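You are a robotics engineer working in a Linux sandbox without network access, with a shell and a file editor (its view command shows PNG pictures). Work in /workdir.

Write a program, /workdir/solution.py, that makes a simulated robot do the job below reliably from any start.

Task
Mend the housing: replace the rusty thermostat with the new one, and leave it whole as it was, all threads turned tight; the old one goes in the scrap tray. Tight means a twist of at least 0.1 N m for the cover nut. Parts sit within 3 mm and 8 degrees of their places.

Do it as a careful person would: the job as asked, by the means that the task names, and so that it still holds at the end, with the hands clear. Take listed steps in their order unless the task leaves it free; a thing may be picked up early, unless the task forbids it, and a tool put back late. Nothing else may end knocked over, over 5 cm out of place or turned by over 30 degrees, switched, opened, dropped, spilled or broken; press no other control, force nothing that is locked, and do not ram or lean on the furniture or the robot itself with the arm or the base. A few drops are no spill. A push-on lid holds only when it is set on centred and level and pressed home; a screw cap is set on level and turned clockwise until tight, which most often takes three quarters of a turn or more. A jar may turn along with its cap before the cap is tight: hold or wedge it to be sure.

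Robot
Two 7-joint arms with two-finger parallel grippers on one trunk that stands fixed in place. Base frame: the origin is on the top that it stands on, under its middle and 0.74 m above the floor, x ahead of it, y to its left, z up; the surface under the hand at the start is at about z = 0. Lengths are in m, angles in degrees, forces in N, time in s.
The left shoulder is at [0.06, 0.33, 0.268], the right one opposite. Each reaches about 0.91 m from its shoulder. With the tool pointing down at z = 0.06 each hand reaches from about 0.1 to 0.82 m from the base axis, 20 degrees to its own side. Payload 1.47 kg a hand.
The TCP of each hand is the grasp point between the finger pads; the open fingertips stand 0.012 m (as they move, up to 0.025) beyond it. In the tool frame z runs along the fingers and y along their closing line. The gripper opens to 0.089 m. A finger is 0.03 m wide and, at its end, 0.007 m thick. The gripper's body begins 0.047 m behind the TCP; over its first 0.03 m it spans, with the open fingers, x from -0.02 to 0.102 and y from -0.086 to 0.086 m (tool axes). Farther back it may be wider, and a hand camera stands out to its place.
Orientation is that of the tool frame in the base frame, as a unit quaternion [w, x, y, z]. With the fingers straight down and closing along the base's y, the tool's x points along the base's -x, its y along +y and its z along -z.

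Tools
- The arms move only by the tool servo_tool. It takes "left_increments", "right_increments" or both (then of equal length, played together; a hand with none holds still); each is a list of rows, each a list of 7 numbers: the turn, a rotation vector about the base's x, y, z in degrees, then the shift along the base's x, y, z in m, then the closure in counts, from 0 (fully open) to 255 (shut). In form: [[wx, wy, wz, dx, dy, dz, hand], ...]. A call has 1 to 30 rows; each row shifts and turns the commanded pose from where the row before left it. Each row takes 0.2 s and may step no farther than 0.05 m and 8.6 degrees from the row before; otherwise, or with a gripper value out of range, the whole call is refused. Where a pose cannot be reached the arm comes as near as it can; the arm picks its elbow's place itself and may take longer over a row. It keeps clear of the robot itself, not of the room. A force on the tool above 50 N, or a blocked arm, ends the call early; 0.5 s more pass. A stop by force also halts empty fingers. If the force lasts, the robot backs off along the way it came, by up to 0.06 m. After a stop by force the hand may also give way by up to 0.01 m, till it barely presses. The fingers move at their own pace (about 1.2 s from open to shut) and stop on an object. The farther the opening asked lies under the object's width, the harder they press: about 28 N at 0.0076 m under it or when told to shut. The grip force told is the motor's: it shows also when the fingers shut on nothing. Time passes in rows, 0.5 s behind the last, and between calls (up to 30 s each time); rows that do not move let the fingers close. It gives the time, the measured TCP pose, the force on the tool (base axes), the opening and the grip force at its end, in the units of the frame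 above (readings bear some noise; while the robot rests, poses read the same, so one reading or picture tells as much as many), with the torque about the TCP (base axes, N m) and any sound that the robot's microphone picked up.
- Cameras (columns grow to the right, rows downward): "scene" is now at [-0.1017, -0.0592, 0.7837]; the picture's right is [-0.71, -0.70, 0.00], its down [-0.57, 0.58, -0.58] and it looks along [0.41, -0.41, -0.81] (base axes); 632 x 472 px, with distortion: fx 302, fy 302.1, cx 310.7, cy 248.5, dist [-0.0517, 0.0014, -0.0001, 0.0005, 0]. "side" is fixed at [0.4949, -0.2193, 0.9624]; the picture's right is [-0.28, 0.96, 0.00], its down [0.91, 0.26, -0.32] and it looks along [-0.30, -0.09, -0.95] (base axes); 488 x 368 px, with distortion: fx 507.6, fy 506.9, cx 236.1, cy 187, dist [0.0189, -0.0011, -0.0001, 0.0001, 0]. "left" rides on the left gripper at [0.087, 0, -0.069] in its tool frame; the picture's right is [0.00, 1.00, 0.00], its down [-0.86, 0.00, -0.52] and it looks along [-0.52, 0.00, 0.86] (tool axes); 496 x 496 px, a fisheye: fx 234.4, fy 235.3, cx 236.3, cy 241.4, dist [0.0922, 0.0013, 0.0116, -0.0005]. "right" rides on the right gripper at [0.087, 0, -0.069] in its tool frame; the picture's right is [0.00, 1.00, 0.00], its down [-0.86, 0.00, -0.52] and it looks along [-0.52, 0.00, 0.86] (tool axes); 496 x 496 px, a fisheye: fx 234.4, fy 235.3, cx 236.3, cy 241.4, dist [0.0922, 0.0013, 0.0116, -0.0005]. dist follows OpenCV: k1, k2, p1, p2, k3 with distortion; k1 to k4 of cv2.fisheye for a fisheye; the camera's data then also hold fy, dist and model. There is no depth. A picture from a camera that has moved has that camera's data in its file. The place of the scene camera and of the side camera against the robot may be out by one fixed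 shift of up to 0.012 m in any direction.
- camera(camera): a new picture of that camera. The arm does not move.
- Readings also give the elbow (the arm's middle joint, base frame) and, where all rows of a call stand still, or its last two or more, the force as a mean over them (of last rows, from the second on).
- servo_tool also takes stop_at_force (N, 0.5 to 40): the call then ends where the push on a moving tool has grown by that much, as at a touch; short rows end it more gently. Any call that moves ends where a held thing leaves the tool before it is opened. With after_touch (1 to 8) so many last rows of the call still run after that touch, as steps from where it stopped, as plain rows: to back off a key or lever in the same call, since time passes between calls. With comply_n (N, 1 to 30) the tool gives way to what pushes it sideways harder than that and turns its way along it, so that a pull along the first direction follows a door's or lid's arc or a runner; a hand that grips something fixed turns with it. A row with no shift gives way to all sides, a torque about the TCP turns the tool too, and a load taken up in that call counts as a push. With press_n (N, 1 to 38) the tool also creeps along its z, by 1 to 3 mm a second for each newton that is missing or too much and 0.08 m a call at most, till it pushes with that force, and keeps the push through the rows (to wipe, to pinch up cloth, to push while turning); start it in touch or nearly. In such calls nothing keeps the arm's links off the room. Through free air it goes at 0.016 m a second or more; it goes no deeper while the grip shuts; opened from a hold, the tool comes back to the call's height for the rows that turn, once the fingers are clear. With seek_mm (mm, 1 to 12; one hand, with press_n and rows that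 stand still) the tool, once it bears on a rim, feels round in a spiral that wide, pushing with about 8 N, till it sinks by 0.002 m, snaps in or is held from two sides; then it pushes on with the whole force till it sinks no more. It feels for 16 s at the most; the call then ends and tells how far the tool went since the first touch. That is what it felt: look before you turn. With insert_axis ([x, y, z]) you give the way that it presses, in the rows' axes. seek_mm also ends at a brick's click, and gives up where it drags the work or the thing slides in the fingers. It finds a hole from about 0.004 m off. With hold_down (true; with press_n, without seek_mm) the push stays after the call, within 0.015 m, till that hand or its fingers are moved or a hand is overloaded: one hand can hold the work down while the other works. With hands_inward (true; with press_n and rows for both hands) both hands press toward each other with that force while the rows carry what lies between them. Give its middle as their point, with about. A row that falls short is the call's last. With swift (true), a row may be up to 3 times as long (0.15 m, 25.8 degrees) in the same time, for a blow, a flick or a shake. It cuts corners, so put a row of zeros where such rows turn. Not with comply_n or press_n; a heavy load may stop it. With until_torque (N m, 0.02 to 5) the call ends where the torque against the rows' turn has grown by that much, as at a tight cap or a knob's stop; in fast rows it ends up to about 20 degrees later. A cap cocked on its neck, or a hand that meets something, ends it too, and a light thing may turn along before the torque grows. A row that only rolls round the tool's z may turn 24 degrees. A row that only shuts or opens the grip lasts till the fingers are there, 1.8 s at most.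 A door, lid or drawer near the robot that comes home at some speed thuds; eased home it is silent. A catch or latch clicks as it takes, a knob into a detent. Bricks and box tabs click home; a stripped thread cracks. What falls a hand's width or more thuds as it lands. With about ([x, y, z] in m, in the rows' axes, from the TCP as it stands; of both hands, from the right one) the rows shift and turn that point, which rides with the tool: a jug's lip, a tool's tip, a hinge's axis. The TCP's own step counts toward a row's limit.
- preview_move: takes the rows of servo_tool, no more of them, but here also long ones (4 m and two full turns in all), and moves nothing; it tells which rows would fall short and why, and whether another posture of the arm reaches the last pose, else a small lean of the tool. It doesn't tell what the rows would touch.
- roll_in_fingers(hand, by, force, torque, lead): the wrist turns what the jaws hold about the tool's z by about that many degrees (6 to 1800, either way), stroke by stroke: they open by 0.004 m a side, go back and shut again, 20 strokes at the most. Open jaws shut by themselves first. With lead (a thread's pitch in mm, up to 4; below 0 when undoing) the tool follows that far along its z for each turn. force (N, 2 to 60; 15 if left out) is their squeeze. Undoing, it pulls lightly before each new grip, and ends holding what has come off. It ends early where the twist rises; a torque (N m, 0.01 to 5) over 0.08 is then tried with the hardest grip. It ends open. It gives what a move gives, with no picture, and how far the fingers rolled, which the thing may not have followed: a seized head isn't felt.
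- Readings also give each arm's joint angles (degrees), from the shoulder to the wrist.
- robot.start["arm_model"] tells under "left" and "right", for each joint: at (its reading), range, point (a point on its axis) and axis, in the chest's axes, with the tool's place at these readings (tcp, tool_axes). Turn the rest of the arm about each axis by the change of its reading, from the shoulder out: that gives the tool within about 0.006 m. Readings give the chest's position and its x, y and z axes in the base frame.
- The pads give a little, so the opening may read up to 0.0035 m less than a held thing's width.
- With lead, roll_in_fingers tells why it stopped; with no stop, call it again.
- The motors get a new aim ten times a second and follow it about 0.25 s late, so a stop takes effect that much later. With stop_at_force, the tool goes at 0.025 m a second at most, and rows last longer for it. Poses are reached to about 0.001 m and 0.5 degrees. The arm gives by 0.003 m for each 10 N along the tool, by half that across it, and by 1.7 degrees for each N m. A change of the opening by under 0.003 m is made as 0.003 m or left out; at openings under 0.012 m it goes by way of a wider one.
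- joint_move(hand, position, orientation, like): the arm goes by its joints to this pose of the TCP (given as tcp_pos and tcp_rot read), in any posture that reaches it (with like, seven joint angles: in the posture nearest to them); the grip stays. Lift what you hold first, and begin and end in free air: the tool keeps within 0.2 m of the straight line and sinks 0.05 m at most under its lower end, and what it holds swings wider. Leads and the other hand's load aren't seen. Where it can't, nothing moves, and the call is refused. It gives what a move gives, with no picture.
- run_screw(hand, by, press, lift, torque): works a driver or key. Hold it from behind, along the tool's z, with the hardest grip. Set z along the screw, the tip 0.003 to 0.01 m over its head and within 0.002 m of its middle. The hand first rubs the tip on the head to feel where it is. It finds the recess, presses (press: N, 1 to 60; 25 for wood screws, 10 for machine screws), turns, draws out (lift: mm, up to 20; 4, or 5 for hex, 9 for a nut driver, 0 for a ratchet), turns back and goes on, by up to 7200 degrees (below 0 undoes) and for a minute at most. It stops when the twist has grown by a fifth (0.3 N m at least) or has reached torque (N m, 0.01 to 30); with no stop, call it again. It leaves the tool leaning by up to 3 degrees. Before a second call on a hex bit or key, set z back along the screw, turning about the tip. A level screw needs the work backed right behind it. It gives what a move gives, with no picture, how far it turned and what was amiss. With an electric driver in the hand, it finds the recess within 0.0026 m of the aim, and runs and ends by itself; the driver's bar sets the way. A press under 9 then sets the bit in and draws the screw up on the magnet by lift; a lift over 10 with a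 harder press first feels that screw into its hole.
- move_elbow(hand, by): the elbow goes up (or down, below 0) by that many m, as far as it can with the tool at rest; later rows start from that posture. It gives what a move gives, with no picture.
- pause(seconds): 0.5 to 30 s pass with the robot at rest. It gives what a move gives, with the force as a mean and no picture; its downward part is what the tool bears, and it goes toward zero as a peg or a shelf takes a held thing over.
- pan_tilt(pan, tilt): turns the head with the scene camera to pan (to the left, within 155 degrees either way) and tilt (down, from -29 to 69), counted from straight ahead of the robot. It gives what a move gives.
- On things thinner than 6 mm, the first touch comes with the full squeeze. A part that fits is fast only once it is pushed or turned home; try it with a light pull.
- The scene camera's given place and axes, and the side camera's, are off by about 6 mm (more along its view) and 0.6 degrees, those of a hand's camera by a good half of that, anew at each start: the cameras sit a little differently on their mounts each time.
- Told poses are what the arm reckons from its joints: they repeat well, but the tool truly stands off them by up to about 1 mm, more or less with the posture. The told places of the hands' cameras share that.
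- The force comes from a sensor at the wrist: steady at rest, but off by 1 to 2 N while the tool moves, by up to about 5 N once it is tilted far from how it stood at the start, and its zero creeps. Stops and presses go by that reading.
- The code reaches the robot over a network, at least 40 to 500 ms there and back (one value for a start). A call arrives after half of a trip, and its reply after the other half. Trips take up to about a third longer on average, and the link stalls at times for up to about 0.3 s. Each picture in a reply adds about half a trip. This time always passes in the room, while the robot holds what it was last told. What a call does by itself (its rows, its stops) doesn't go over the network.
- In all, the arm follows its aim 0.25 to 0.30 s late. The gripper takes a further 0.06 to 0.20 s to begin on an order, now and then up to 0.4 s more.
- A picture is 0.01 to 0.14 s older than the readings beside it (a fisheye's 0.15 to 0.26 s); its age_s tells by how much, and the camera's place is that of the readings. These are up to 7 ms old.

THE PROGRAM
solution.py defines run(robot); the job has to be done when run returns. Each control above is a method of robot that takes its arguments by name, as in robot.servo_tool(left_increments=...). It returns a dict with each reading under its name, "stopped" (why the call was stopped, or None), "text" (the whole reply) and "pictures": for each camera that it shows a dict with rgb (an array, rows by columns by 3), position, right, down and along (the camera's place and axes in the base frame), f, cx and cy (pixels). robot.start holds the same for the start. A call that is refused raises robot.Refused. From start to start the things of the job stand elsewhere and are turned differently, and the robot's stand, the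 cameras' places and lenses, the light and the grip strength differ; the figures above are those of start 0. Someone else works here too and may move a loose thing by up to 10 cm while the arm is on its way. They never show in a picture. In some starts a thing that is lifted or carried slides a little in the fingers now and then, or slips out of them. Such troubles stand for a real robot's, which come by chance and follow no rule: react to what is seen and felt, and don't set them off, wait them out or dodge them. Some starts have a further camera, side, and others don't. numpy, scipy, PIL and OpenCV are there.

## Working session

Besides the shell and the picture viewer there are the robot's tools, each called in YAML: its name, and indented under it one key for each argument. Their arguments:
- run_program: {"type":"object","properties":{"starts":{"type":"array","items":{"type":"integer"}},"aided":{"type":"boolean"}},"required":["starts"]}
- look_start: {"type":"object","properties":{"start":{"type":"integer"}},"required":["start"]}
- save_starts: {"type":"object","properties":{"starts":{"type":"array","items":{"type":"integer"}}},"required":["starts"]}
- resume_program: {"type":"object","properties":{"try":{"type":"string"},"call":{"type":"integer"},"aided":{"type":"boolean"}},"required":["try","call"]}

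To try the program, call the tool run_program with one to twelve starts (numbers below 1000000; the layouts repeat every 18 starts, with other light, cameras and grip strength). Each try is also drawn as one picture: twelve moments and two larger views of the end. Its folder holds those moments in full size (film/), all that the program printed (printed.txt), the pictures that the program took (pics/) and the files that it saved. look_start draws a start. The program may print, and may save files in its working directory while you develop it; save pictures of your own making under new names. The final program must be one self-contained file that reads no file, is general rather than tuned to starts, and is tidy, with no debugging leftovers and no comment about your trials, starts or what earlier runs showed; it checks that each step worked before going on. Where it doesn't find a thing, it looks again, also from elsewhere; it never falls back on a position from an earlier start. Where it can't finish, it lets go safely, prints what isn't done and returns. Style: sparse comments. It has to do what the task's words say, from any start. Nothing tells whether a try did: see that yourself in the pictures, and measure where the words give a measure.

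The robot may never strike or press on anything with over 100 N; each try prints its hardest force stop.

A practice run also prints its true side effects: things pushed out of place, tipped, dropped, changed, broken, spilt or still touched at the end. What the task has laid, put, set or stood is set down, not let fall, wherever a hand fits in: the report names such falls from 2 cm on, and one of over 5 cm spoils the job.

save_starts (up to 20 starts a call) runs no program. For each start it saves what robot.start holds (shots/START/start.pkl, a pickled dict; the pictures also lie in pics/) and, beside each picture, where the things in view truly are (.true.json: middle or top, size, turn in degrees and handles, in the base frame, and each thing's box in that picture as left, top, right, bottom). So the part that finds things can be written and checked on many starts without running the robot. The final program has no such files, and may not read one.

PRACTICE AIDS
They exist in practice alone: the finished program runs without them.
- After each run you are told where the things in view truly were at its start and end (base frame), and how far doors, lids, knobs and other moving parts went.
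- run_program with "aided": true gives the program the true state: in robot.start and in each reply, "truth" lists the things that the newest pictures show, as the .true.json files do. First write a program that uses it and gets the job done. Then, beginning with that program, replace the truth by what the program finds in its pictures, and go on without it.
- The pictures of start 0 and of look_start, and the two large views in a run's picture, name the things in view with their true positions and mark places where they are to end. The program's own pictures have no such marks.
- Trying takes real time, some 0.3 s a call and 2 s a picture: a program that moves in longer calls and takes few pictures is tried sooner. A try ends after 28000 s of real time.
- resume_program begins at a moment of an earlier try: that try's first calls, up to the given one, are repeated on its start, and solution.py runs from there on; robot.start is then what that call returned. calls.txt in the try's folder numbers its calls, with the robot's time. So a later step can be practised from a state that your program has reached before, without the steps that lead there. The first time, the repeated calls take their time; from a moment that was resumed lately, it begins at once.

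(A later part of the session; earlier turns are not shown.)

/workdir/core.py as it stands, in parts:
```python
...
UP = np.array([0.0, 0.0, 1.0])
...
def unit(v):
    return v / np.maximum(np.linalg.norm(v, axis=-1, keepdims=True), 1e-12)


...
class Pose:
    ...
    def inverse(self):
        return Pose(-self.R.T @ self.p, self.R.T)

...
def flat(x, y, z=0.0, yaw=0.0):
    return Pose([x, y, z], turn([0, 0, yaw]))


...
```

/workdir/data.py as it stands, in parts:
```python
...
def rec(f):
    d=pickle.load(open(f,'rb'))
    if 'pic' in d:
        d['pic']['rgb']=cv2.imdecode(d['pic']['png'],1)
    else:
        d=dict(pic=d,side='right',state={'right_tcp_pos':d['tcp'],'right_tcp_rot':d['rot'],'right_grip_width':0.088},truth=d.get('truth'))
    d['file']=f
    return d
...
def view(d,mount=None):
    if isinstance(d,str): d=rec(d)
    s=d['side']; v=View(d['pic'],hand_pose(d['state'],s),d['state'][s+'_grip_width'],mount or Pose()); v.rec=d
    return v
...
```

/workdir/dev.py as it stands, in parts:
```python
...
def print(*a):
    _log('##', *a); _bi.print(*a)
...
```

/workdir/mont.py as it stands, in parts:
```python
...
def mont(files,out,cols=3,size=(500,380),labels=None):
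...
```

```bash
cd /workdir && for f in parts/*.py build.py dev.py data.py exp_collect.py truths.py mont.py; do echo "=== $f"; cat $f; done
```

```text
=== parts/00_head.py
"""Replace the thermostat in the housing: nuts off, cover off, swap, cover on, nuts tight."""
import itertools
import math

import cv2
import numpy as np
from scipy.spatial.transform import Rotation

UP = np.array([0.0, 0.0, 1.0])


class Trouble(Exception):
    """A step did not work out."""


def wrap(angle, period=360.0):
    return (angle + period / 2) % period - period / 2


def unit(v):
    return v / np.maximum(np.linalg.norm(v, axis=-1, keepdims=True), 1e-12)


def turn(vector):
    return Rotation.from_rotvec(vector, degrees=True).as_matrix()


def turn_vector(matrix):
    return Rotation.from_matrix(matrix).as_rotvec(degrees=True)


def bearing(v):
    return math.degrees(math.atan2(v[1], v[0]))


def lean_of(axis):
    """Rotation vector that tips the vertical onto the axis."""
    across = np.cross(UP, axis)
    size = np.linalg.norm(across)
    if size < 1e-9:
        return np.array([0.0 if axis[2] > 0 else 180.0, 0.0, 0.0])
    return across / size * math.degrees(math.atan2(size, axis[2]))


class Pose:
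    def __init__(self, p=(0, 0, 0), R=None):
        self.p = np.array(p, float)
        self.R = np.eye(3) if R is None else np.array(R, float)

    def __matmul__(self, other):
        return Pose(self.p + self.R @ other.p, self.R @ other.R)

    def __call__(self, points):
        return np.asarray(points) @ self.R.T + self.p

    def inverse(self):
        return Pose(-self.R.T @ self.p, self.R.T)

    def shifted(self, by):
        return Pose(self.p + by, self.R)

    def at_height(self, z):
        return Pose([self.p[0], self.p[1], z], self.R)

    @property
    def tilt(self):
        return float(np.linalg.norm(lean_of(self.R[:, 2])))

    @property
    def yaw(self):
        return bearing((turn(-lean_of(self.R[:, 2])) @ self.R)[:, 0])


def flat(x, y, z=0.0, yaw=0.0):
    return Pose([x, y, z], turn([0, 0, yaw]))
=== parts/10_view.py
class View:
    """One picture of a hand's fisheye camera."""

    def __init__(self, picture, hand, opening, mount):
        self.picture, self.hand, self.opening = picture, hand, opening
        axes = np.column_stack([picture["right"], picture["down"], picture["along"]])
        self.told = Pose(picture["position"], Rotation.from_matrix(axes).as_matrix())
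        self.pose = self.told @ mount
        self.rgb = np.asarray(picture["rgb"], np.float32)

    def project(self, points):
        local = (points - self.pose.p) @ self.pose.R
        radius = np.maximum(np.hypot(local[..., 0], local[..., 1]), 1e-9)
        angle = np.arctan2(radius, local[..., 2])
        k, square = self.picture["dist"], angle * angle
        scale = angle * (1 + square * (k[0] + square * (k[1] + square * (k[2] + square * k[3])))) / radius
        return (local[..., :2] * scale[..., None] * [self.picture["f"], self.picture["fy"]]
                + [self.picture["cx"], self.picture["cy"]])
=== parts/30_arm.py
# Hand poses are kept upright: z runs up the wrist, y is the closing line, the camera sits at -x.
TOOL_IN_HAND = np.diag([-1.0, 1.0, -1.0])
FULL_OPENING = 0.0888
SHUT = 0.0
CRUISE = 0.34


def hand_pose(reading, side):
    w, x, y, z = reading[side + "_tcp_rot"]
    return Pose(reading[side + "_tcp_pos"], Rotation.from_quat([x, y, z, w]).as_matrix() @ TOOL_IN_HAND)


def row(start, end, opening):
    counts = round(255 * (1 - min(opening, FULL_OPENING) / FULL_OPENING))
    return [*map(float, turn_vector(end.R @ start.R.T)), *map(float, end.p - start.p), counts]


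class Arm:
    def __init__(self, robot, side):
        self.robot, self.side = robot, side
        self.reading = robot.start
        self.shoulder = np.array([0.06, 0.33 if side == "left" else -0.33, 0.0])
        self.aim = self.pose
        self.opening = self.width

    @property
    def pose(self):
        return hand_pose(self.reading, self.side)

    @property
    def width(self):
        return self.reading[self.side + "_grip_width"]

    @property
    def force(self):
        return np.array(self.reading.get(self.side + "_mean force", self.reading[self.side + "_ft_force"]))

    @property
    def twist(self):
        return self.reading[self.side + "_wrist_torque"][2]

    def reach(self, pose):
        return math.hypot(*(pose.p - self.shoulder)[:2])

    def heading(self, pose):
        """Wrist roll: 0 with the camera facing away from the shoulder, at its stop near 180."""
        return wrap(pose.yaw + 180 - bearing(pose.p - self.shoulder))

    def between(self, start, end, step, angle):
        """Poses from start to end, swung about the shoulder so that the wrist never meets its stop."""
        def polar(pose):
            return np.array([self.reach(pose), bearing(pose.p - self.shoulder), pose.p[2],
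                             self.heading(pose), *lean_of(pose.R[:, 2])])

        def cartesian(q):
            spot = self.shoulder + turn([0, 0, q[1]]) @ [q[0], 0, q[2]]
            return Pose(spot, turn(q[4:]) @ turn([0, 0, q[1] + q[3] - 180]))

        a, b = polar(start), polar(end)
        d = b - a
        length = math.hypot(d[0], math.radians(d[1]) * max(a[0], b[0]), d[2])
        swing = abs(d[1] + d[3]) + np.linalg.norm(d[4:])
        count = max(1, math.ceil(length / step), math.ceil(swing / angle))
        return [cartesian(a + d * (i + 1) / count) for i in range(count)]

    def route(self, stops, step, angle):
        return [pose for a, b in zip([self.aim] + stops, stops) for pose in self.between(a, b, step, angle)]

    def can_follow(self, stops):
        for coarse in (1, 2, 4):
            poses = self.route(stops, 0.12 * coarse, 45 * min(coarse, 3))
            if len(poses) <= 30:
                break
        rows = [row(a, b, self.opening) for a, b in zip([self.aim] + poses, poses)]
        try:
            reply = self.robot.preview_move(**{self.side + "_increments": rows})
        except self.robot.Refused:
            return False
        return self.side + " hand would fall short" not in reply

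    def play(self, poses, **options):
        """One row per pose. Gives the reason for a stop, or None."""
        for first in range(0, len(poses), 30):
            start, batch = self.aim, poses[first:first + 30]
            rows = [row(a, b, self.opening) for a, b in zip([start] + batch, batch)]
            self.reading = self.robot.servo_tool(**{self.side + "_increments": rows}, **options)
            self.aim = batch[-1]
            stopped = self.reading["stopped"]
            if stopped:
                self.aim = self.pose
                if "on the row's line" in stopped:
                    line = [start] + batch
                    i = min(range(len(batch)), key=lambda k: np.linalg.norm(line[k].p + line[k + 1].p - 2 * self.aim.p))
                    way = unit(line[i + 1].p - line[i].p)
                    self.aim = Pose(line[i].p + way * (way @ (self.aim.p - line[i].p)), self.aim.R)
                return stopped
        return None

    def move(self, *stops, opening=None, step=0.045):
        """Through free air."""
        if opening is not None:
            self.opening = opening
        stopped = self.play(self.route(list(stops), step, 8.2))
        if stopped:
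            raise Trouble(stopped)
        off, twisted = self.pose.p - self.aim.p, turn_vector(self.pose.R @ self.aim.R.T)
        if np.linalg.norm(off) > 0.006 or np.linalg.norm(twisted) > 4:
            self.aim = self.pose
            raise Trouble(f"the {self.side} hand fell short")
        self.aim = Pose(self.aim.p + 0.35 * off, turn(0.35 * twisted) @ self.aim.R)

    def settle(self, pose):
        """Arrive as exactly as the joints allow; they ignore tiny steps, so each try takes a run-up."""
        self.move(pose)
        for _ in range(3):
            if np.linalg.norm((self.pose.p - pose.p)[:2]) < 0.00045:
                break
            self.move(pose.shifted(0.005 * UP), pose)

    def feel(self, by, force, step=0.002, **options):
        """A straight, guarded move. Gives the reason for a stop, or None."""
        count = max(1, math.ceil(np.linalg.norm(by) / step))
        poses = [self.aim.shifted(np.asarray(by) * (i + 1) / count) for i in range(count)]
        return self.play(poses, stop_at_force=force, **options)

    def fingers(self, opening):
        self.opening = opening
        self.play([self.aim])
        return self.width
=== build.py
import sys,glob
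args=sys.argv[1:]
src='\n\n'.join(open(f).read().rstrip('\n')+'\n' for f in sorted(glob.glob('parts/*.py')))
open('core.py','w').write(src)
for a in args:
    if a.endswith('.py'): src+='\n\n'+open(a).read()
if 'dev' in args: src+=open('dev.py').read()
open('solution.py','w').write(src)
=== dev.py


import pickle as _pk, time as _tm, builtins as _bi, traceback as _tb
_LOG = open('log.txt', 'w')
def _log(*a):
    _LOG.write(' '.join(str(x) for x in a) + '\n'); _LOG.flush()
def print(*a):
    _log('##', *a); _bi.print(*a)
_NAMES = {'cover nut': 'nut', 'outlet cover': 'cover', 'rusty thermostat': 'old', 'new thermostat': 'new', 'scrap tray': 'tray'}
class _Spy:
    def __init__(s, robot):
        s._r = robot; s.start = robot.start; s.Refused = robot.Refused; s.n = 0; s.last = robot.start; s.seen = set(); s.t0 = _tm.time()
    def __getattr__(s, name):
        def call(**k):
            r = getattr(s._r, name)(**k); s.n += 1
            side = k.get('hand') or k.get('camera') or ('left' if 'left_increments' in k else 'right')
            opt = {a: b for a, b in k.items() if 'increments' not in a and a not in ('hand', 'camera')}
            rows = k.get(side + '_increments')
            if name == 'camera':
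                state = {a: b for a, b in s.last.items() if a not in ('pictures', 'text', 'truth', 'arm_model')}
                P = dict(r['pictures'][side]); P['png'] = cv2.imencode('.png', P.pop('rgb'))[1]
                _pk.dump(dict(pic=P, state=state, side=side, truth=r.get('truth')), open('p%03d.pkl' % s.n, 'wb'))
                _log(s.n, 'camera', side)
            elif name == 'preview_move':
                _log(s.n, 'preview', side, r['text'][:170].replace('\n', ' '))
            else:
                s.last = r
                if side not in ('left', 'right'): side = 'right'
                P = hand_pose(r, side)
                extra = [l for l in r['text'].split('\n') if not l.startswith(('time', 'left_', 'right_', 'chest', 'head', 'left joints', 'right joints'))]
                _log(s.n, name[:5], side[0], 'n%d g%d' % (len(rows), rows[-1][6]) if rows else '', opt or '', 't', r['time'], r[side + '_tcp_pos'], 'yaw %.1f tilt %.1f' % (P.yaw, P.tilt),
                     'F', r[side + '_ft_force'], 'Tz', r[side + '_wrist_torque'][2], 'w', r[side + '_grip_width'], r[side + '_finger_force'],
                     'j', [round(x) for x in r[side + '_joint angles']], ' | '.join(extra))
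            if r.get('truth'):
                s.truth = r['truth']
                now = {(_NAMES[t['name']], tuple(t['centre']), t['yaw'], t['tilt']) for t in r['truth'] if t['name'] in _NAMES}
                for t in sorted(now - s.seen): _log('      T', *t)
                names = {t[0] for t in now}
                s.seen = now | {t for t in s.seen if t[0] not in names}
            return r
        return call
_run = run
def run(robot):
    spy = _Spy(robot)
    try:
        _run(spy)
    except Exception:
        _log(_tb.format_exc()); raise
    finally:
        _log('REAL', round(_tm.time() - spy.t0), 'CPU', round(_tm.process_time()))
=== data.py
import pickle,glob,cv2,numpy as np
from core import *
def rec(f):
    d=pickle.load(open(f,'rb'))
    if 'pic' in d:
        d['pic']['rgb']=cv2.imdecode(d['pic']['png'],1)
    else:
        d=dict(pic=d,side='right',state={'right_tcp_pos':d['tcp'],'right_tcp_rot':d['rot'],'right_grip_width':0.088},truth=d.get('truth'))
    d['file']=f
    return d
def tr(d,name):
    return [t for t in d['truth'] or [] if t['name']==name]
def view(d,mount=None):
    if isinstance(d,str): d=rec(d)
    s=d['side']; v=View(d['pic'],hand_pose(d['state'],s),d['state'][s+'_grip_width'],mount or Pose()); v.rec=d
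    return v
def plane(v,origin,ax,ay,half=(0.1,0.1),res=0.00025,grid=0.01):
    a=np.arange(-half[0],half[0],res); b=np.arange(-half[1],half[1],res)
    P=np.array(origin)+a[None,:,None]*np.array(ax)+b[:,None,None]*np.array(ay)
    uv=v.project(P).astype(np.float32)
    im=cv2.remap(v.picture['rgb'],uv[...,0],uv[...,1],cv2.INTER_CUBIC)[...,::-1].copy()
    if grid:
        for i in range(-30,31):
            for j in range(-30,31):
                x,y=int(round((i*grid+half[0])/res)),int(round((j*grid+half[1])/res))
                cv2.circle(im,(x,y),2 if i%5==0 and j%5==0 else 1,(0,0,255) if i==0 or j==0 else (0,255,0),-1)
    return im
=== exp_collect.py
def run(robot):
    L,R=Arm(robot,'left'),Arm(robot,'right')
    known={}
    def look(a):
        r=robot.camera(camera=a.side)
        for t in r['truth']:
            if 'centre' in t: known[t['name']]=t
    for a in (L,R): a.move(a.aim.at_height(max(CRUISE,a.aim.p[2])))
    L.move(flat(0.28,0.12,CRUISE,-90)); look(L)
    for y in sorted((90,-90),key=lambda y:abs(R.heading(flat(0.28,-0.3,0,y))-R.heading(R.aim))):
        R.move(flat(0.28,-0.32,CRUISE,y)); look(R)
    L.move(flat(0.28,-0.02,CRUISE)); look(L)
    rest={'left':flat(0.28,0.50,0.38,30),'right':flat(0.33,-0.58,0.38,-120)}
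    def choose(p):
        a=min((L,R),key=lambda a:abs(a.reach(Pose(p))-0.42)) if known['outlet cover']['centre'][1]>-0.25 else R
        o=L if a is R else R
        o.move(o.aim.at_height(max(CRUISE,o.aim.p[2])),rest[o.side])
        a.reading=robot.move_elbow(hand=a.side,by=0.2)
        return a
    h=np.array(known['outlet cover']['centre']); a=choose(h)
    az=bearing(h-a.shoulder)
    a.move(flat(h[0],h[1],0.3,az+180-100))
    for hd in (-100,0,100):
        a.move(flat(h[0],h[1],0.16,az+180+hd)); look(a)
    a.move(a.aim.at_height(0.22))
    t=known['new thermostat']; c=np.array(t['centre']); a=choose(c)
    a.move(a.aim.at_height(0.3)); a.move(flat(0.26,0,0.3,a.aim.yaw+bearing([0.2,-a.shoulder[1]])-bearing(a.aim.p-a.shoulder)))
    for k in range(3):
        t=known['new thermostat']; c=np.array(t['centre'])
        yaws=sorted((wrap(t['yaw']+90),wrap(t['yaw']-90)),key=lambda y:abs(y) if c[0]>0.3 else np.dot(-turn([0,0,y])[:,0],unit(h-c)))
        yaws=[y for y in yaws if abs(a.heading(flat(*c,y)))<168 and a.can_follow([flat(c[0],c[1],0.2,y),flat(c[0],c[1],0.06,y)])]
        if not yaws: print('no yaw'); return
        y=yaws[0]
        if k==0: a.move(flat(0.26,0,0.22,y))
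        a.move(flat(c[0],c[1],0.2,y)); look(a)
        a.move(flat(c[0],c[1],0.15,y),opening=0.035); look(a)
        if np.linalg.norm(known['new thermostat']['centre']-c)>0.003: continue
        y2=y-60*np.sign(a.heading(a.aim))
        a.move(flat(c[0],c[1],0.15,y2)); look(a)
        a.move(flat(c[0],c[1],0.15,y))
        if a.feel([0,0,c[2]+0.065-0.15],4,0.005): print('hit'); return
        look(a)
        if np.linalg.norm(known['new thermostat']['centre']-c)<0.003: break
        a.move(flat(c[0],c[1],0.2,y))
    a.feel([0,0,-0.028],4,0.005); a.fingers(SHUT); look(a)
    try:
        a.move(a.aim.at_height(0.2)); look(a)
        a.move(flat(0.24,0.1 if c[1]<0 else -0.05,0.2,y)); look(a)
        a.move(flat(c[0],c[1],0.2,y)); look(a)
        a.move(flat(c[0],c[1],0.1,y)); a.feel([0,0,-0.05],3,0.004); a.move(flat(c[0],c[1],0.17,y))
    except Trouble as e: print('trouble',e)
    a.fingers(0.035); a.move(a.aim.at_height(0.22)); look(a)
    c=np.array(known['new thermostat']['centre'])
    for dy in (0,-80*np.sign(a.heading(a.aim))):
        P=flat(c[0],c[1],0.16,y+dy)
        if c[0]<0.33 and a.can_follow([P]): a.move(P,opening=0.088); look(a)
=== truths.py
import json,glob,pickle,sys
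def truth(s):
    out=[]
    for f in sorted(glob.glob(f'shots/{s}/pics/*.true.json')):
        for t in json.load(open(f))['things']:
            t=dict(t); t.pop('box',None)
            if t not in out: out.append(t)
    return out
if __name__=='__main__':
  for s in range(18):
    d=pickle.load(open(f'shots/{s}/start.pkl','rb'))
    print('==',s,d['left_tcp_pos'],d['left_tcp_rot'],d['right_tcp_pos'],d['right_tcp_rot'],d['chest position'],d['chest axes'][0],d['head pan, tilt'],list(d['pictures']))
    for t in sorted(truth(s),key=lambda t:t['name']):
        print('   ',t['name'],t.get('centre',t.get('top')),t['size'],t['yaw'])
=== mont.py
import cv2,numpy as np,sys
def mont(files,out,cols=3,size=(500,380),labels=None):
    ims=[]
    for i,f in enumerate(files):
        im=cv2.imread(f) if isinstance(f,str) else f
        s=min(size[0]/im.shape[1],size[1]/im.shape[0])
        im=cv2.resize(im,None,fx=s,fy=s,interpolation=cv2.INTER_CUBIC if s>1 else cv2.INTER_AREA)
        c=np.zeros((size[1],size[0],3),np.uint8); c[:im.shape[0],:im.shape[1]]=im[:size[1],:size[0]]
        lab=labels[i] if labels else (f[-28:] if isinstance(f,str) else str(i))
        cv2.putText(c,str(lab),(3,14),cv2.FONT_HERSHEY_SIMPLEX,0.45,(0,255,255),1)
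        ims.append(c)
    while len(ims)%cols: ims.append(np.zeros_like(ims[0]))
    cv2.imwrite(out,np.vstack([np.hstack(ims[i:i+cols]) for i in range(0,len(ims),cols)]))
```

```bash
cd /workdir && ls runs | tr '\n' ' ' && ls runs/014_start1 runs/007_start1 runs/008_start1 runs/006_start1 runs/002_start1| tr '\n' ' ' && python3 -c "
from data import *
from mont import mont
fs=sorted(glob.glob('runs/014_start1/p*.pkl'))
mont([rec(f)['pic']['rgb'][::-1,::-1,::-1].copy() for f in fs[:12]],'tmp/m.png',4,(480,480),[f[-8:] for f in fs])
print(rec(fs[4])['truth'])
print({k:v for k,v in rec(fs[4])['pic'].items() if k not in('rgb','png')})
"
```

```text
002_start1 003_start1 004_start1 005_start1 006_start1 007_start1 008_start1 009_start1 010_start1 013_start0 013_start14 013_start9 014_start1 014_start10 014_start11 014_start12 014_start13 014_start2 014_start3 014_start4 014_start5 014_start6 014_start7 014_start8 runs/002_start1: a0.pkl a1.pkl a2.pkl a3.pkl a4.pkl a5.pkl a5s.pkl a6.pkl a7.pkl calls.txt film film.png leaf.pkl pics printed.txt solution.py  runs/006_start1: a.pkl calls.txt film film.png held0.pkl held1.pkl park0.pkl park1.pkl pics printed.txt solution.py  runs/007_start1: calls.txt cg.pkl cheld.pkl cheld0.pkl cpark.pkl cside.pkl empty0.pkl empty1.pkl empty2.pkl film film.png open0.pkl open1.pkl open2.pkl open3.pkl pics printed.txt solution.py tg.pkl theld.pkl tray0.pkl tray1.pkl tside.pkl tside2.pkl  runs/008_start1: c0.pkl c1.pkl calls.txt film film.png n0.pkl n1.pkl n2.pkl n3.pkl n4.pkl n5.pkl n6.pkl pics printed.txt solution.py u0.pkl  runs/014_start1: calls.txt film film.png log.txt p005.pkl p007.pkl p009.pkl p012.pkl p017.pkl p019.pkl p021.pkl p031.pkl p033.pkl p035.pkl p038.pkl p041.pkl p043.pkl p045.pkl p047.pkl p053.pkl pics printed.txt solution.py [{'name':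 'new thermostat', 'centre': [0.329, 0.091, 0.025], 'size': [0.053, 0.053, 0.048], 'yaw': 167.0, 'tilt': 13, 'foot_top_z': [-0.005, 0.056]}, {'name': 'outlet cover', 'centre': [0.26, -0.02, 0.093], 'size': [0.12, 0.069, 0.062], 'yaw': -90.0, 'tilt': 0, 'foot_top_z': [0.062, 0.124]}, {'name': 'cover nut', 'centre': [0.26, 0.028, 0.099], 'size': [0.017, 0.017, 0.013], 'yaw': -90.0, 'tilt': 0, 'foot_top_z': [0.092, 0.105]}, {'name': 'cover nut', 'centre': [0.26, -0.068, 0.099], 'size': [0.017, 0.017, 0.013], 'yaw': -90.0, 'tilt': 0, 'foot_top_z': [0.092, 0.105]}, {'name': 'stat scrap', 'top': [0.209, -0.229, 0.004], 'size': [0.122, 0.092], 'yaw': -92.0}, {'name': 'thermostat housing leaflet', 'centre': [0.497, 0.053, 0.133], 'size': [0.42, 0.193, 0.265], 'yaw': -84.0, 'tilt': 0, 'foot_top_z': [0.0, 0.265]}, {'name': 'scrap tray', 'centre': [0.209, -0.229, 0.018], 'size': [0.13, 0.1, 0.035], 'yaw': -92.0, 'tilt': 0, 'foot_top_z': [0.0, 0.035]}, {'name': 'flange nut', 'centre': [0.257, 0.401, 0.007], 'size': [0.017, 0.017, 0.013], 'yaw': -90.0, 'tilt': 0, 'foot_top_z': [0.0, 0.013]}]
{'position': array([ 0.179 , -0.0477,  0.2298]), 'right': array([-0.337 ,  0.9415, -0.0017]), 'down': array([0.8061, 0.2895, 0.5162]), 'along': array([ 0.4866,  0.1726, -0.8564]), 'f': 234.4, 'cx': 236.3, 'cy': 241.4, 'fy': 235.3, 'dist': array([ 0.0922,  0.0013,  0.0116, -0.0005]), 'model': 'fisheye', 'age_s': 0.226}
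```

View /workdir/tmp/m.png

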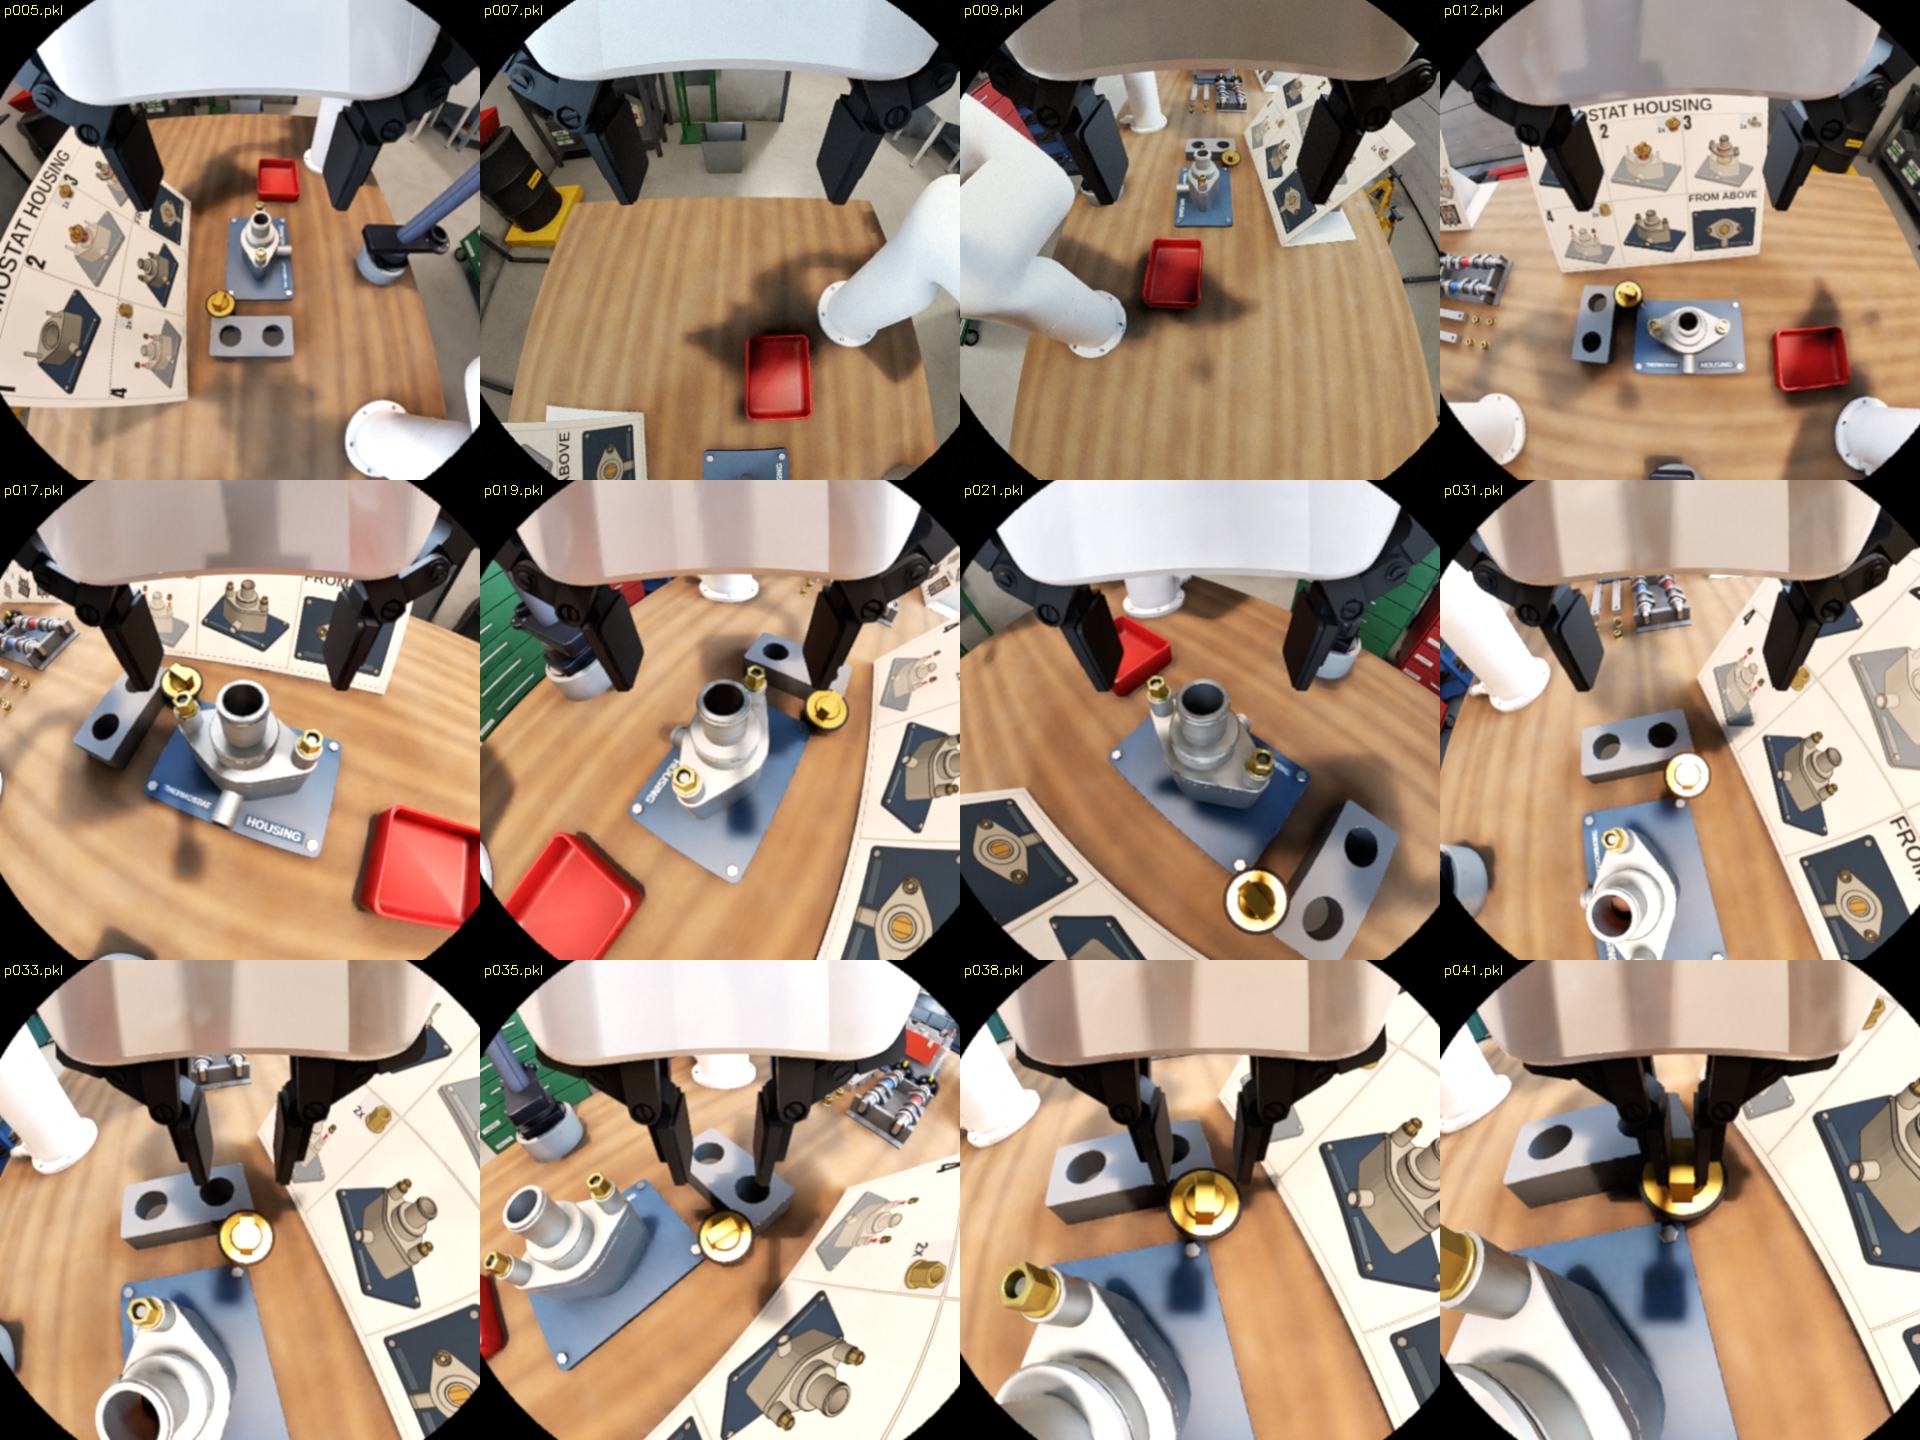

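View /workdir/start0/pics/000_scene.png

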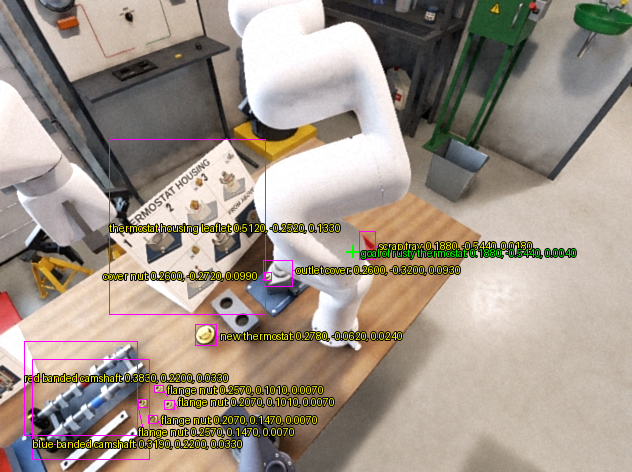

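```bash
cd /workdir
sed -i 's/^from scipy.spatial.transform import Rotation/from scipy.spatial import ConvexHull\nfrom scipy.spatial.transform import Rotation/' parts/00_head.py
python3 - <<'EOF'
import sys; sys.path.insert(0,'/workdir')
from data import *
from mont import mont
ims=[]
for f,c in [('runs/007_start1/tside.pkl',None),('runs/007_start1/tside2.pkl',None),('runs/007_start1/cside.pkl',None),('runs/007_start1/open1.pkl',None),('runs/007_start1/empty1.pkl',None),('runs/008_start1/n4.pkl',None)]:
    ims.append(rec(f)['pic']['rgb'][::-1,::-1,::-1][110:400,110:400].copy())
mont(ims,'tmp/m.png',3,(600,600))
EOF
```

```text
(no output)
```

View /workdir/tmp/m.png

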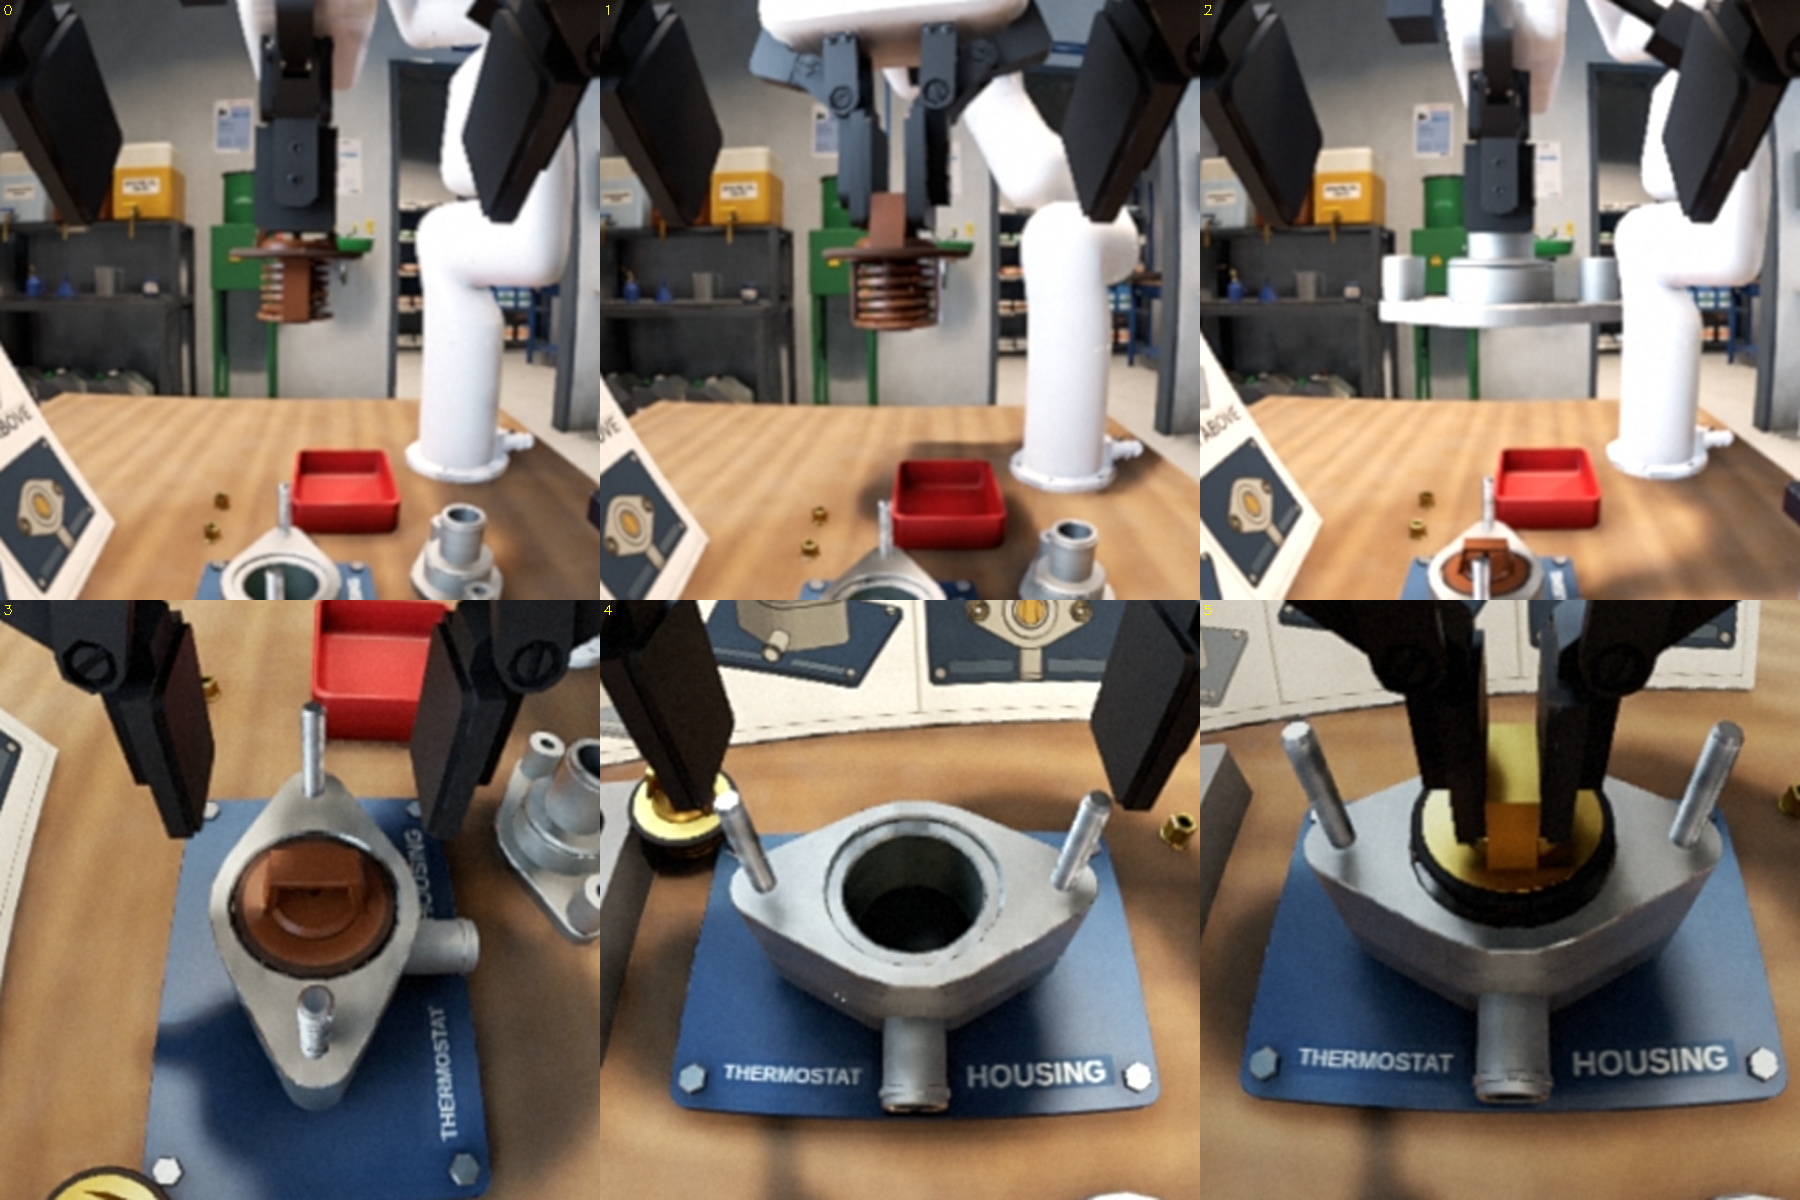

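```bash
cd /workdir && cat > parts/05_shapes.py <<'EOF'
class Solid:
    """Convex hull of some corners. Each edge sample holds a point, its step and the two faces' normals."""

    def __init__(self, corners, step=0.002):
        hull = ConvexHull(corners)
        self.planes = np.unique(hull.equations.round(6), axis=0)
        samples = []
        for face, neighbours in enumerate(hull.neighbors):
            for k, other in enumerate(neighbours):
                normals = hull.equations[[face, other], :3]
                if other > face and normals[0] @ normals[1] < 0.99999:
                    a, b = hull.points[np.delete(hull.simplices[face], k)]
                    count = math.ceil(np.linalg.norm(b - a) / step)
                    samples += [[a + (b - a) * (i + 0.5) / count, (b - a) / count, *normals] for i in range(count)]
        self.edges = np.array(samples)

    def heights(self, points):
        return points @ self.planes[:, :3].T + self.planes[:, 3]

    def hides(self, points, eye):
        near, far = self.heights(points) + 0.0003, self.heights(eye)
        crossing = near / np.where(near == far, 1e-12, near - far)
        enters = np.where(near > 0, np.where(far > 0, 2.0, crossing), 0.0).max(axis=1)
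        return enters < np.where(far > 0, crossing, 1.0).clip(max=1.0).min(axis=1)


class Shape:
    """Solids, and the rims of holes in their tops as (x, y, z, radius)."""

    def __init__(self, solids, holes=()):
        self.solids = solids
        rims = [[[x, y, z] + radius * v, np.cross(UP, v) * radius * math.tau / 36, UP, -v]
                for x, y, z, radius in holes for v in ring(1.0)]
        self.edges = np.concatenate([solid.edges for solid in solids] + [np.reshape(rims, (-1, 4, 3))])


def ring(radius, x=0.0, y=0.0, z=0.0, sides=36):
    angles = np.arange(sides) * math.tau / sides
    return np.column_stack([x + radius * np.cos(angles), y + radius * np.sin(angles), np.full(sides, z)])


def prism(outline, low, high, step=0.002):
    return Solid(np.vstack([outline + low * UP, outline + high * UP]), step)


def corners(x, y):
    return [(x, y), (-x, y), (-x, -y), (x, -y)]


def oblong(length, width, radius=0.0):
    return np.vstack([ring(radius, x, y, sides=16) for x, y in corners(length / 2 - radius, width / 2 - radius)])


class Thing:
    def __init__(self, shape, pose):
        self.shape, self.pose = shape, pose

    def hides(self, points, eye):
        back = self.pose.inverse()
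        return np.any([solid.hides(back(points), back(eye)) for solid in self.shape.solids], axis=0)

    def outline(self, eye):
        """Points and steps of the creases and silhouettes that face the eye."""
        point, step, first, second = self.shape.edges.transpose(1, 0, 2)
        ray = unit(self.pose.inverse()(eye) - point)
        a, b = (first * ray).sum(axis=1), (second * ray).sum(axis=1)
        shown = (a * b < 0) | (((first * second).sum(axis=1) < 0.8) & (np.minimum(a, b) > 0.2))
        return self.pose(point[shown]), step[shown] @ self.pose.R.T
EOF
cat > parts/10_view.py <<'EOF'
class View:
    """One picture of a hand's fisheye camera."""

    def __init__(self, picture, hand, opening, mount):
        self.picture, self.hand = picture, hand
        self.fingers = Thing(finger_shape(round(opening, 3)), hand)
        axes = np.column_stack([picture["right"], picture["down"], picture["along"]])
        self.told = Pose(picture["position"], Rotation.from_matrix(axes).as_matrix())
        self.pose = self.told @ mount
        self.rgb = cv2.GaussianBlur(np.asarray(picture["rgb"], np.float32), (0, 0), 0.6)

    def project(self, points, pose=None):
        pose = pose or self.pose
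        local = (points - pose.p) @ pose.R
        radius = np.maximum(np.hypot(local[..., 0], local[..., 1]), 1e-9)
        angle = np.arctan2(radius, local[..., 2])
        k, square = self.picture["dist"], angle * angle
        scale = angle * (1 + square * (k[0] + square * (k[1] + square * (k[2] + square * k[3])))) / radius
        return (local[..., :2] * scale[..., None] * [self.picture["f"], self.picture["fy"]]
                + [self.picture["cx"], self.picture["cy"]])

    def covers(self, points):
        """Inside the lens's circle and not behind the gripper's body."""
        ray = unit(points - self.pose.p)
        in_hand = ray @ self.hand.R
        return (ray @ self.pose.R[:, 2] > 0.62) & (in_hand[..., 0] < -1.8 * in_hand[..., 2])

    def sees(self, points, things):
        seen = self.covers(points)
        for thing in [self.fingers, *things]:
            seen[seen] = ~thing.hides(points[seen], self.pose.p)
        return seen


def sample(image, pixels):
    grid = np.asarray(pixels, np.float32).reshape(len(pixels), -1, 2)
    return cv2.remap(image, grid, None, cv2.INTER_CUBIC).reshape(*np.shape(pixels)[:-1], -1)
EOF
cat > dims.py <<'EOF'
from core import *
import core, functools
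D=dict(pl=.19,pw=.13,pr=.008,ph=.008,bx=.085,by=.055,br=.0058,bh=.012,R=.0345,r=.012,H=.062,rec=.0275,bore=.0225,seat=.059,st=.101,sr=.004,
 spr=.0095,spl=.06,spz=.03,
 cf=.010,cb=.010,cbh=.030,cd=.025,cdh=.026,cp=.015,cbead=.016,cbz=.056,ct=.062,cbore=.012,chole=.005,
 tb=.0155,tf0=.026,tf1=.029,tr=.0265,tri=.0235,td=.014,tdh=.034,tbl=.028,tbw=.012,tt=.048,tb0=.029,
 nf=.0085,nfh=.003,nr=.0075,nh=.013,nhole=.004,
 rl=.12,rw=.06,rh=.03,rx=.03,rr=.0165,
 yl=.13,yw=.10,yr=.012,yh=.035,ybl=.125,ybw=.095)
STUD=.048
def make(**k):
    d=type('d',(),{**D,**k})
    fl=np.vstack([ring(d.R),ring(d.r,STUD),ring(d.r,-STUD)])
    side=ring(d.spr)[:,[0,2,1]]+[0,0,d.spz]
    return dict(
    housing=lambda:Shape([prism(oblong(d.pl,d.pw,d.pr),0,d.ph,.004),prism(fl,d.ph,d.H),Solid(np.vstack([side,side-[0,d.spl,0]]))]+[prism(ring(d.br,x,y,sides=18),d.ph,d.bh) for x,y in corners(d.bx,d.by)]+[prism(ring(d.sr,x,sides=18),d.H,d.st) for x in(STUD,-STUD)],[(0,0,d.H,d.rec)]),
    cover=lambda:Shape([prism(fl,0,d.cf),prism(ring(d.cd),d.cf,d.cdh),prism(ring(d.cp),d.cdh,d.ct)]+[prism(ring(d.cb,x),d.cf,d.cbh) for x in(STUD,-STUD)],[(0,0,d.ct,d.cbore),(STUD,0,d.cbh,d.chole),(-STUD,0,d.cbh,d.chole)]),
    stat=lambda:Shape([prism(ring(d.tb),0,d.tf0),prism(ring(d.tr),d.tf0,d.tf1),prism(ring(d.td),d.tf1,d.tdh),prism(oblong(d.tbl,d.tbw),d.tb0,d.tt)],[(0,0,d.tf1,d.tri)]),
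    nut=lambda:Shape([prism(ring(d.nf,sides=24),0,d.nfh),prism(ring(d.nr,sides=6),d.nfh,d.nh,.0015)],[(0,0,d.nh,d.nhole)]),
    rack=lambda:Shape([prism(oblong(d.rl,d.rw),0,d.rh,.004)],[(x,0,d.rh,d.rr) for x in(d.rx,-d.rx)]),
    tray=lambda:Shape([Solid(np.vstack([oblong(d.ybl,d.ybw,d.yr),oblong(d.yl,d.yw,d.yr)+d.yh*UP]),.004)]))
@functools.cache
def finger_shape(opening):
    tip=-0.0235+0.0115*(opening/0.0888)**3
    pad=[(x,y,z) for x in(-.0165,.0165) for y,z in((-.001,-.001),(.009,-.001),(.014,.008),(.02,.05),(-.001,.05))]
    link=[(x,y,z) for x in(-.018,.018) for y,z in((-.001,.045),(.022,.045),(.07,.08),(-.001,.08))]
    return Shape([Solid((np.array(part)+[0,opening/2,tip])*[1,side,1],.006) for part in(pad,link) for side in(1,-1)])
core.finger_shape=finger_shape
def overlay(v,things,centre=None,half=110,zoom=4,fingers=True,others=()):
    c=v.project(things[0].pose.p+[0,0,.03] if centre is None else np.array(centre))
    M=np.array([[-zoom,0,zoom*(half+c[0])],[0,-zoom,zoom*(half+c[1])]],float)
    im=cv2.warpAffine(v.picture['rgb'],M,(int(2*half*zoom),)*2,flags=cv2.INTER_CUBIC)[...,::-1].copy()
    for t in list(things)+([v.fingers] if fingers else []):
        P,_=t.outline(v.pose.p)
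        P=P[v.sees(P,list(things)+list(others))]
        for u in v.project(P)@M[:,:2].T+M[:,2]:
            cv2.circle(im,(int(u[0]*4),int(u[1]*4)),4,(255,0,255) if t is v.fingers else (0,255,0),-1,cv2.LINE_AA,2)
    return im
EOF
python3 build.py && cat > t1.py <<'EOF'
from data import *
from dims import *
from mont import mont
S={k:f() for k,f in make().items()}
print({k:len(s.edges) for k,s in S.items()})
H=flat(.26,-.02,0,-90)
th=[Thing(S['housing'],H),Thing(S['cover'],H@flat(0,0,.062))]+[Thing(S['nut'],H@flat(x,0,.092,30)) for x in(.048,-.048)]
mont([overlay(view('runs/014_start1/p0%d.pkl'%i),th,[.26,-.02,.1],half=120) for i in(17,21)],'tmp/m.png',2,(960,960))
EOF
time python3 t1.py
```

```text
{'housing': 4216, 'cover': 2828, 'stat': 1308, 'nut': 284, 'rack': 284, 'tray': 426}
real	0m0.798s
user	0m0.862s
sys	0m0.092s
```

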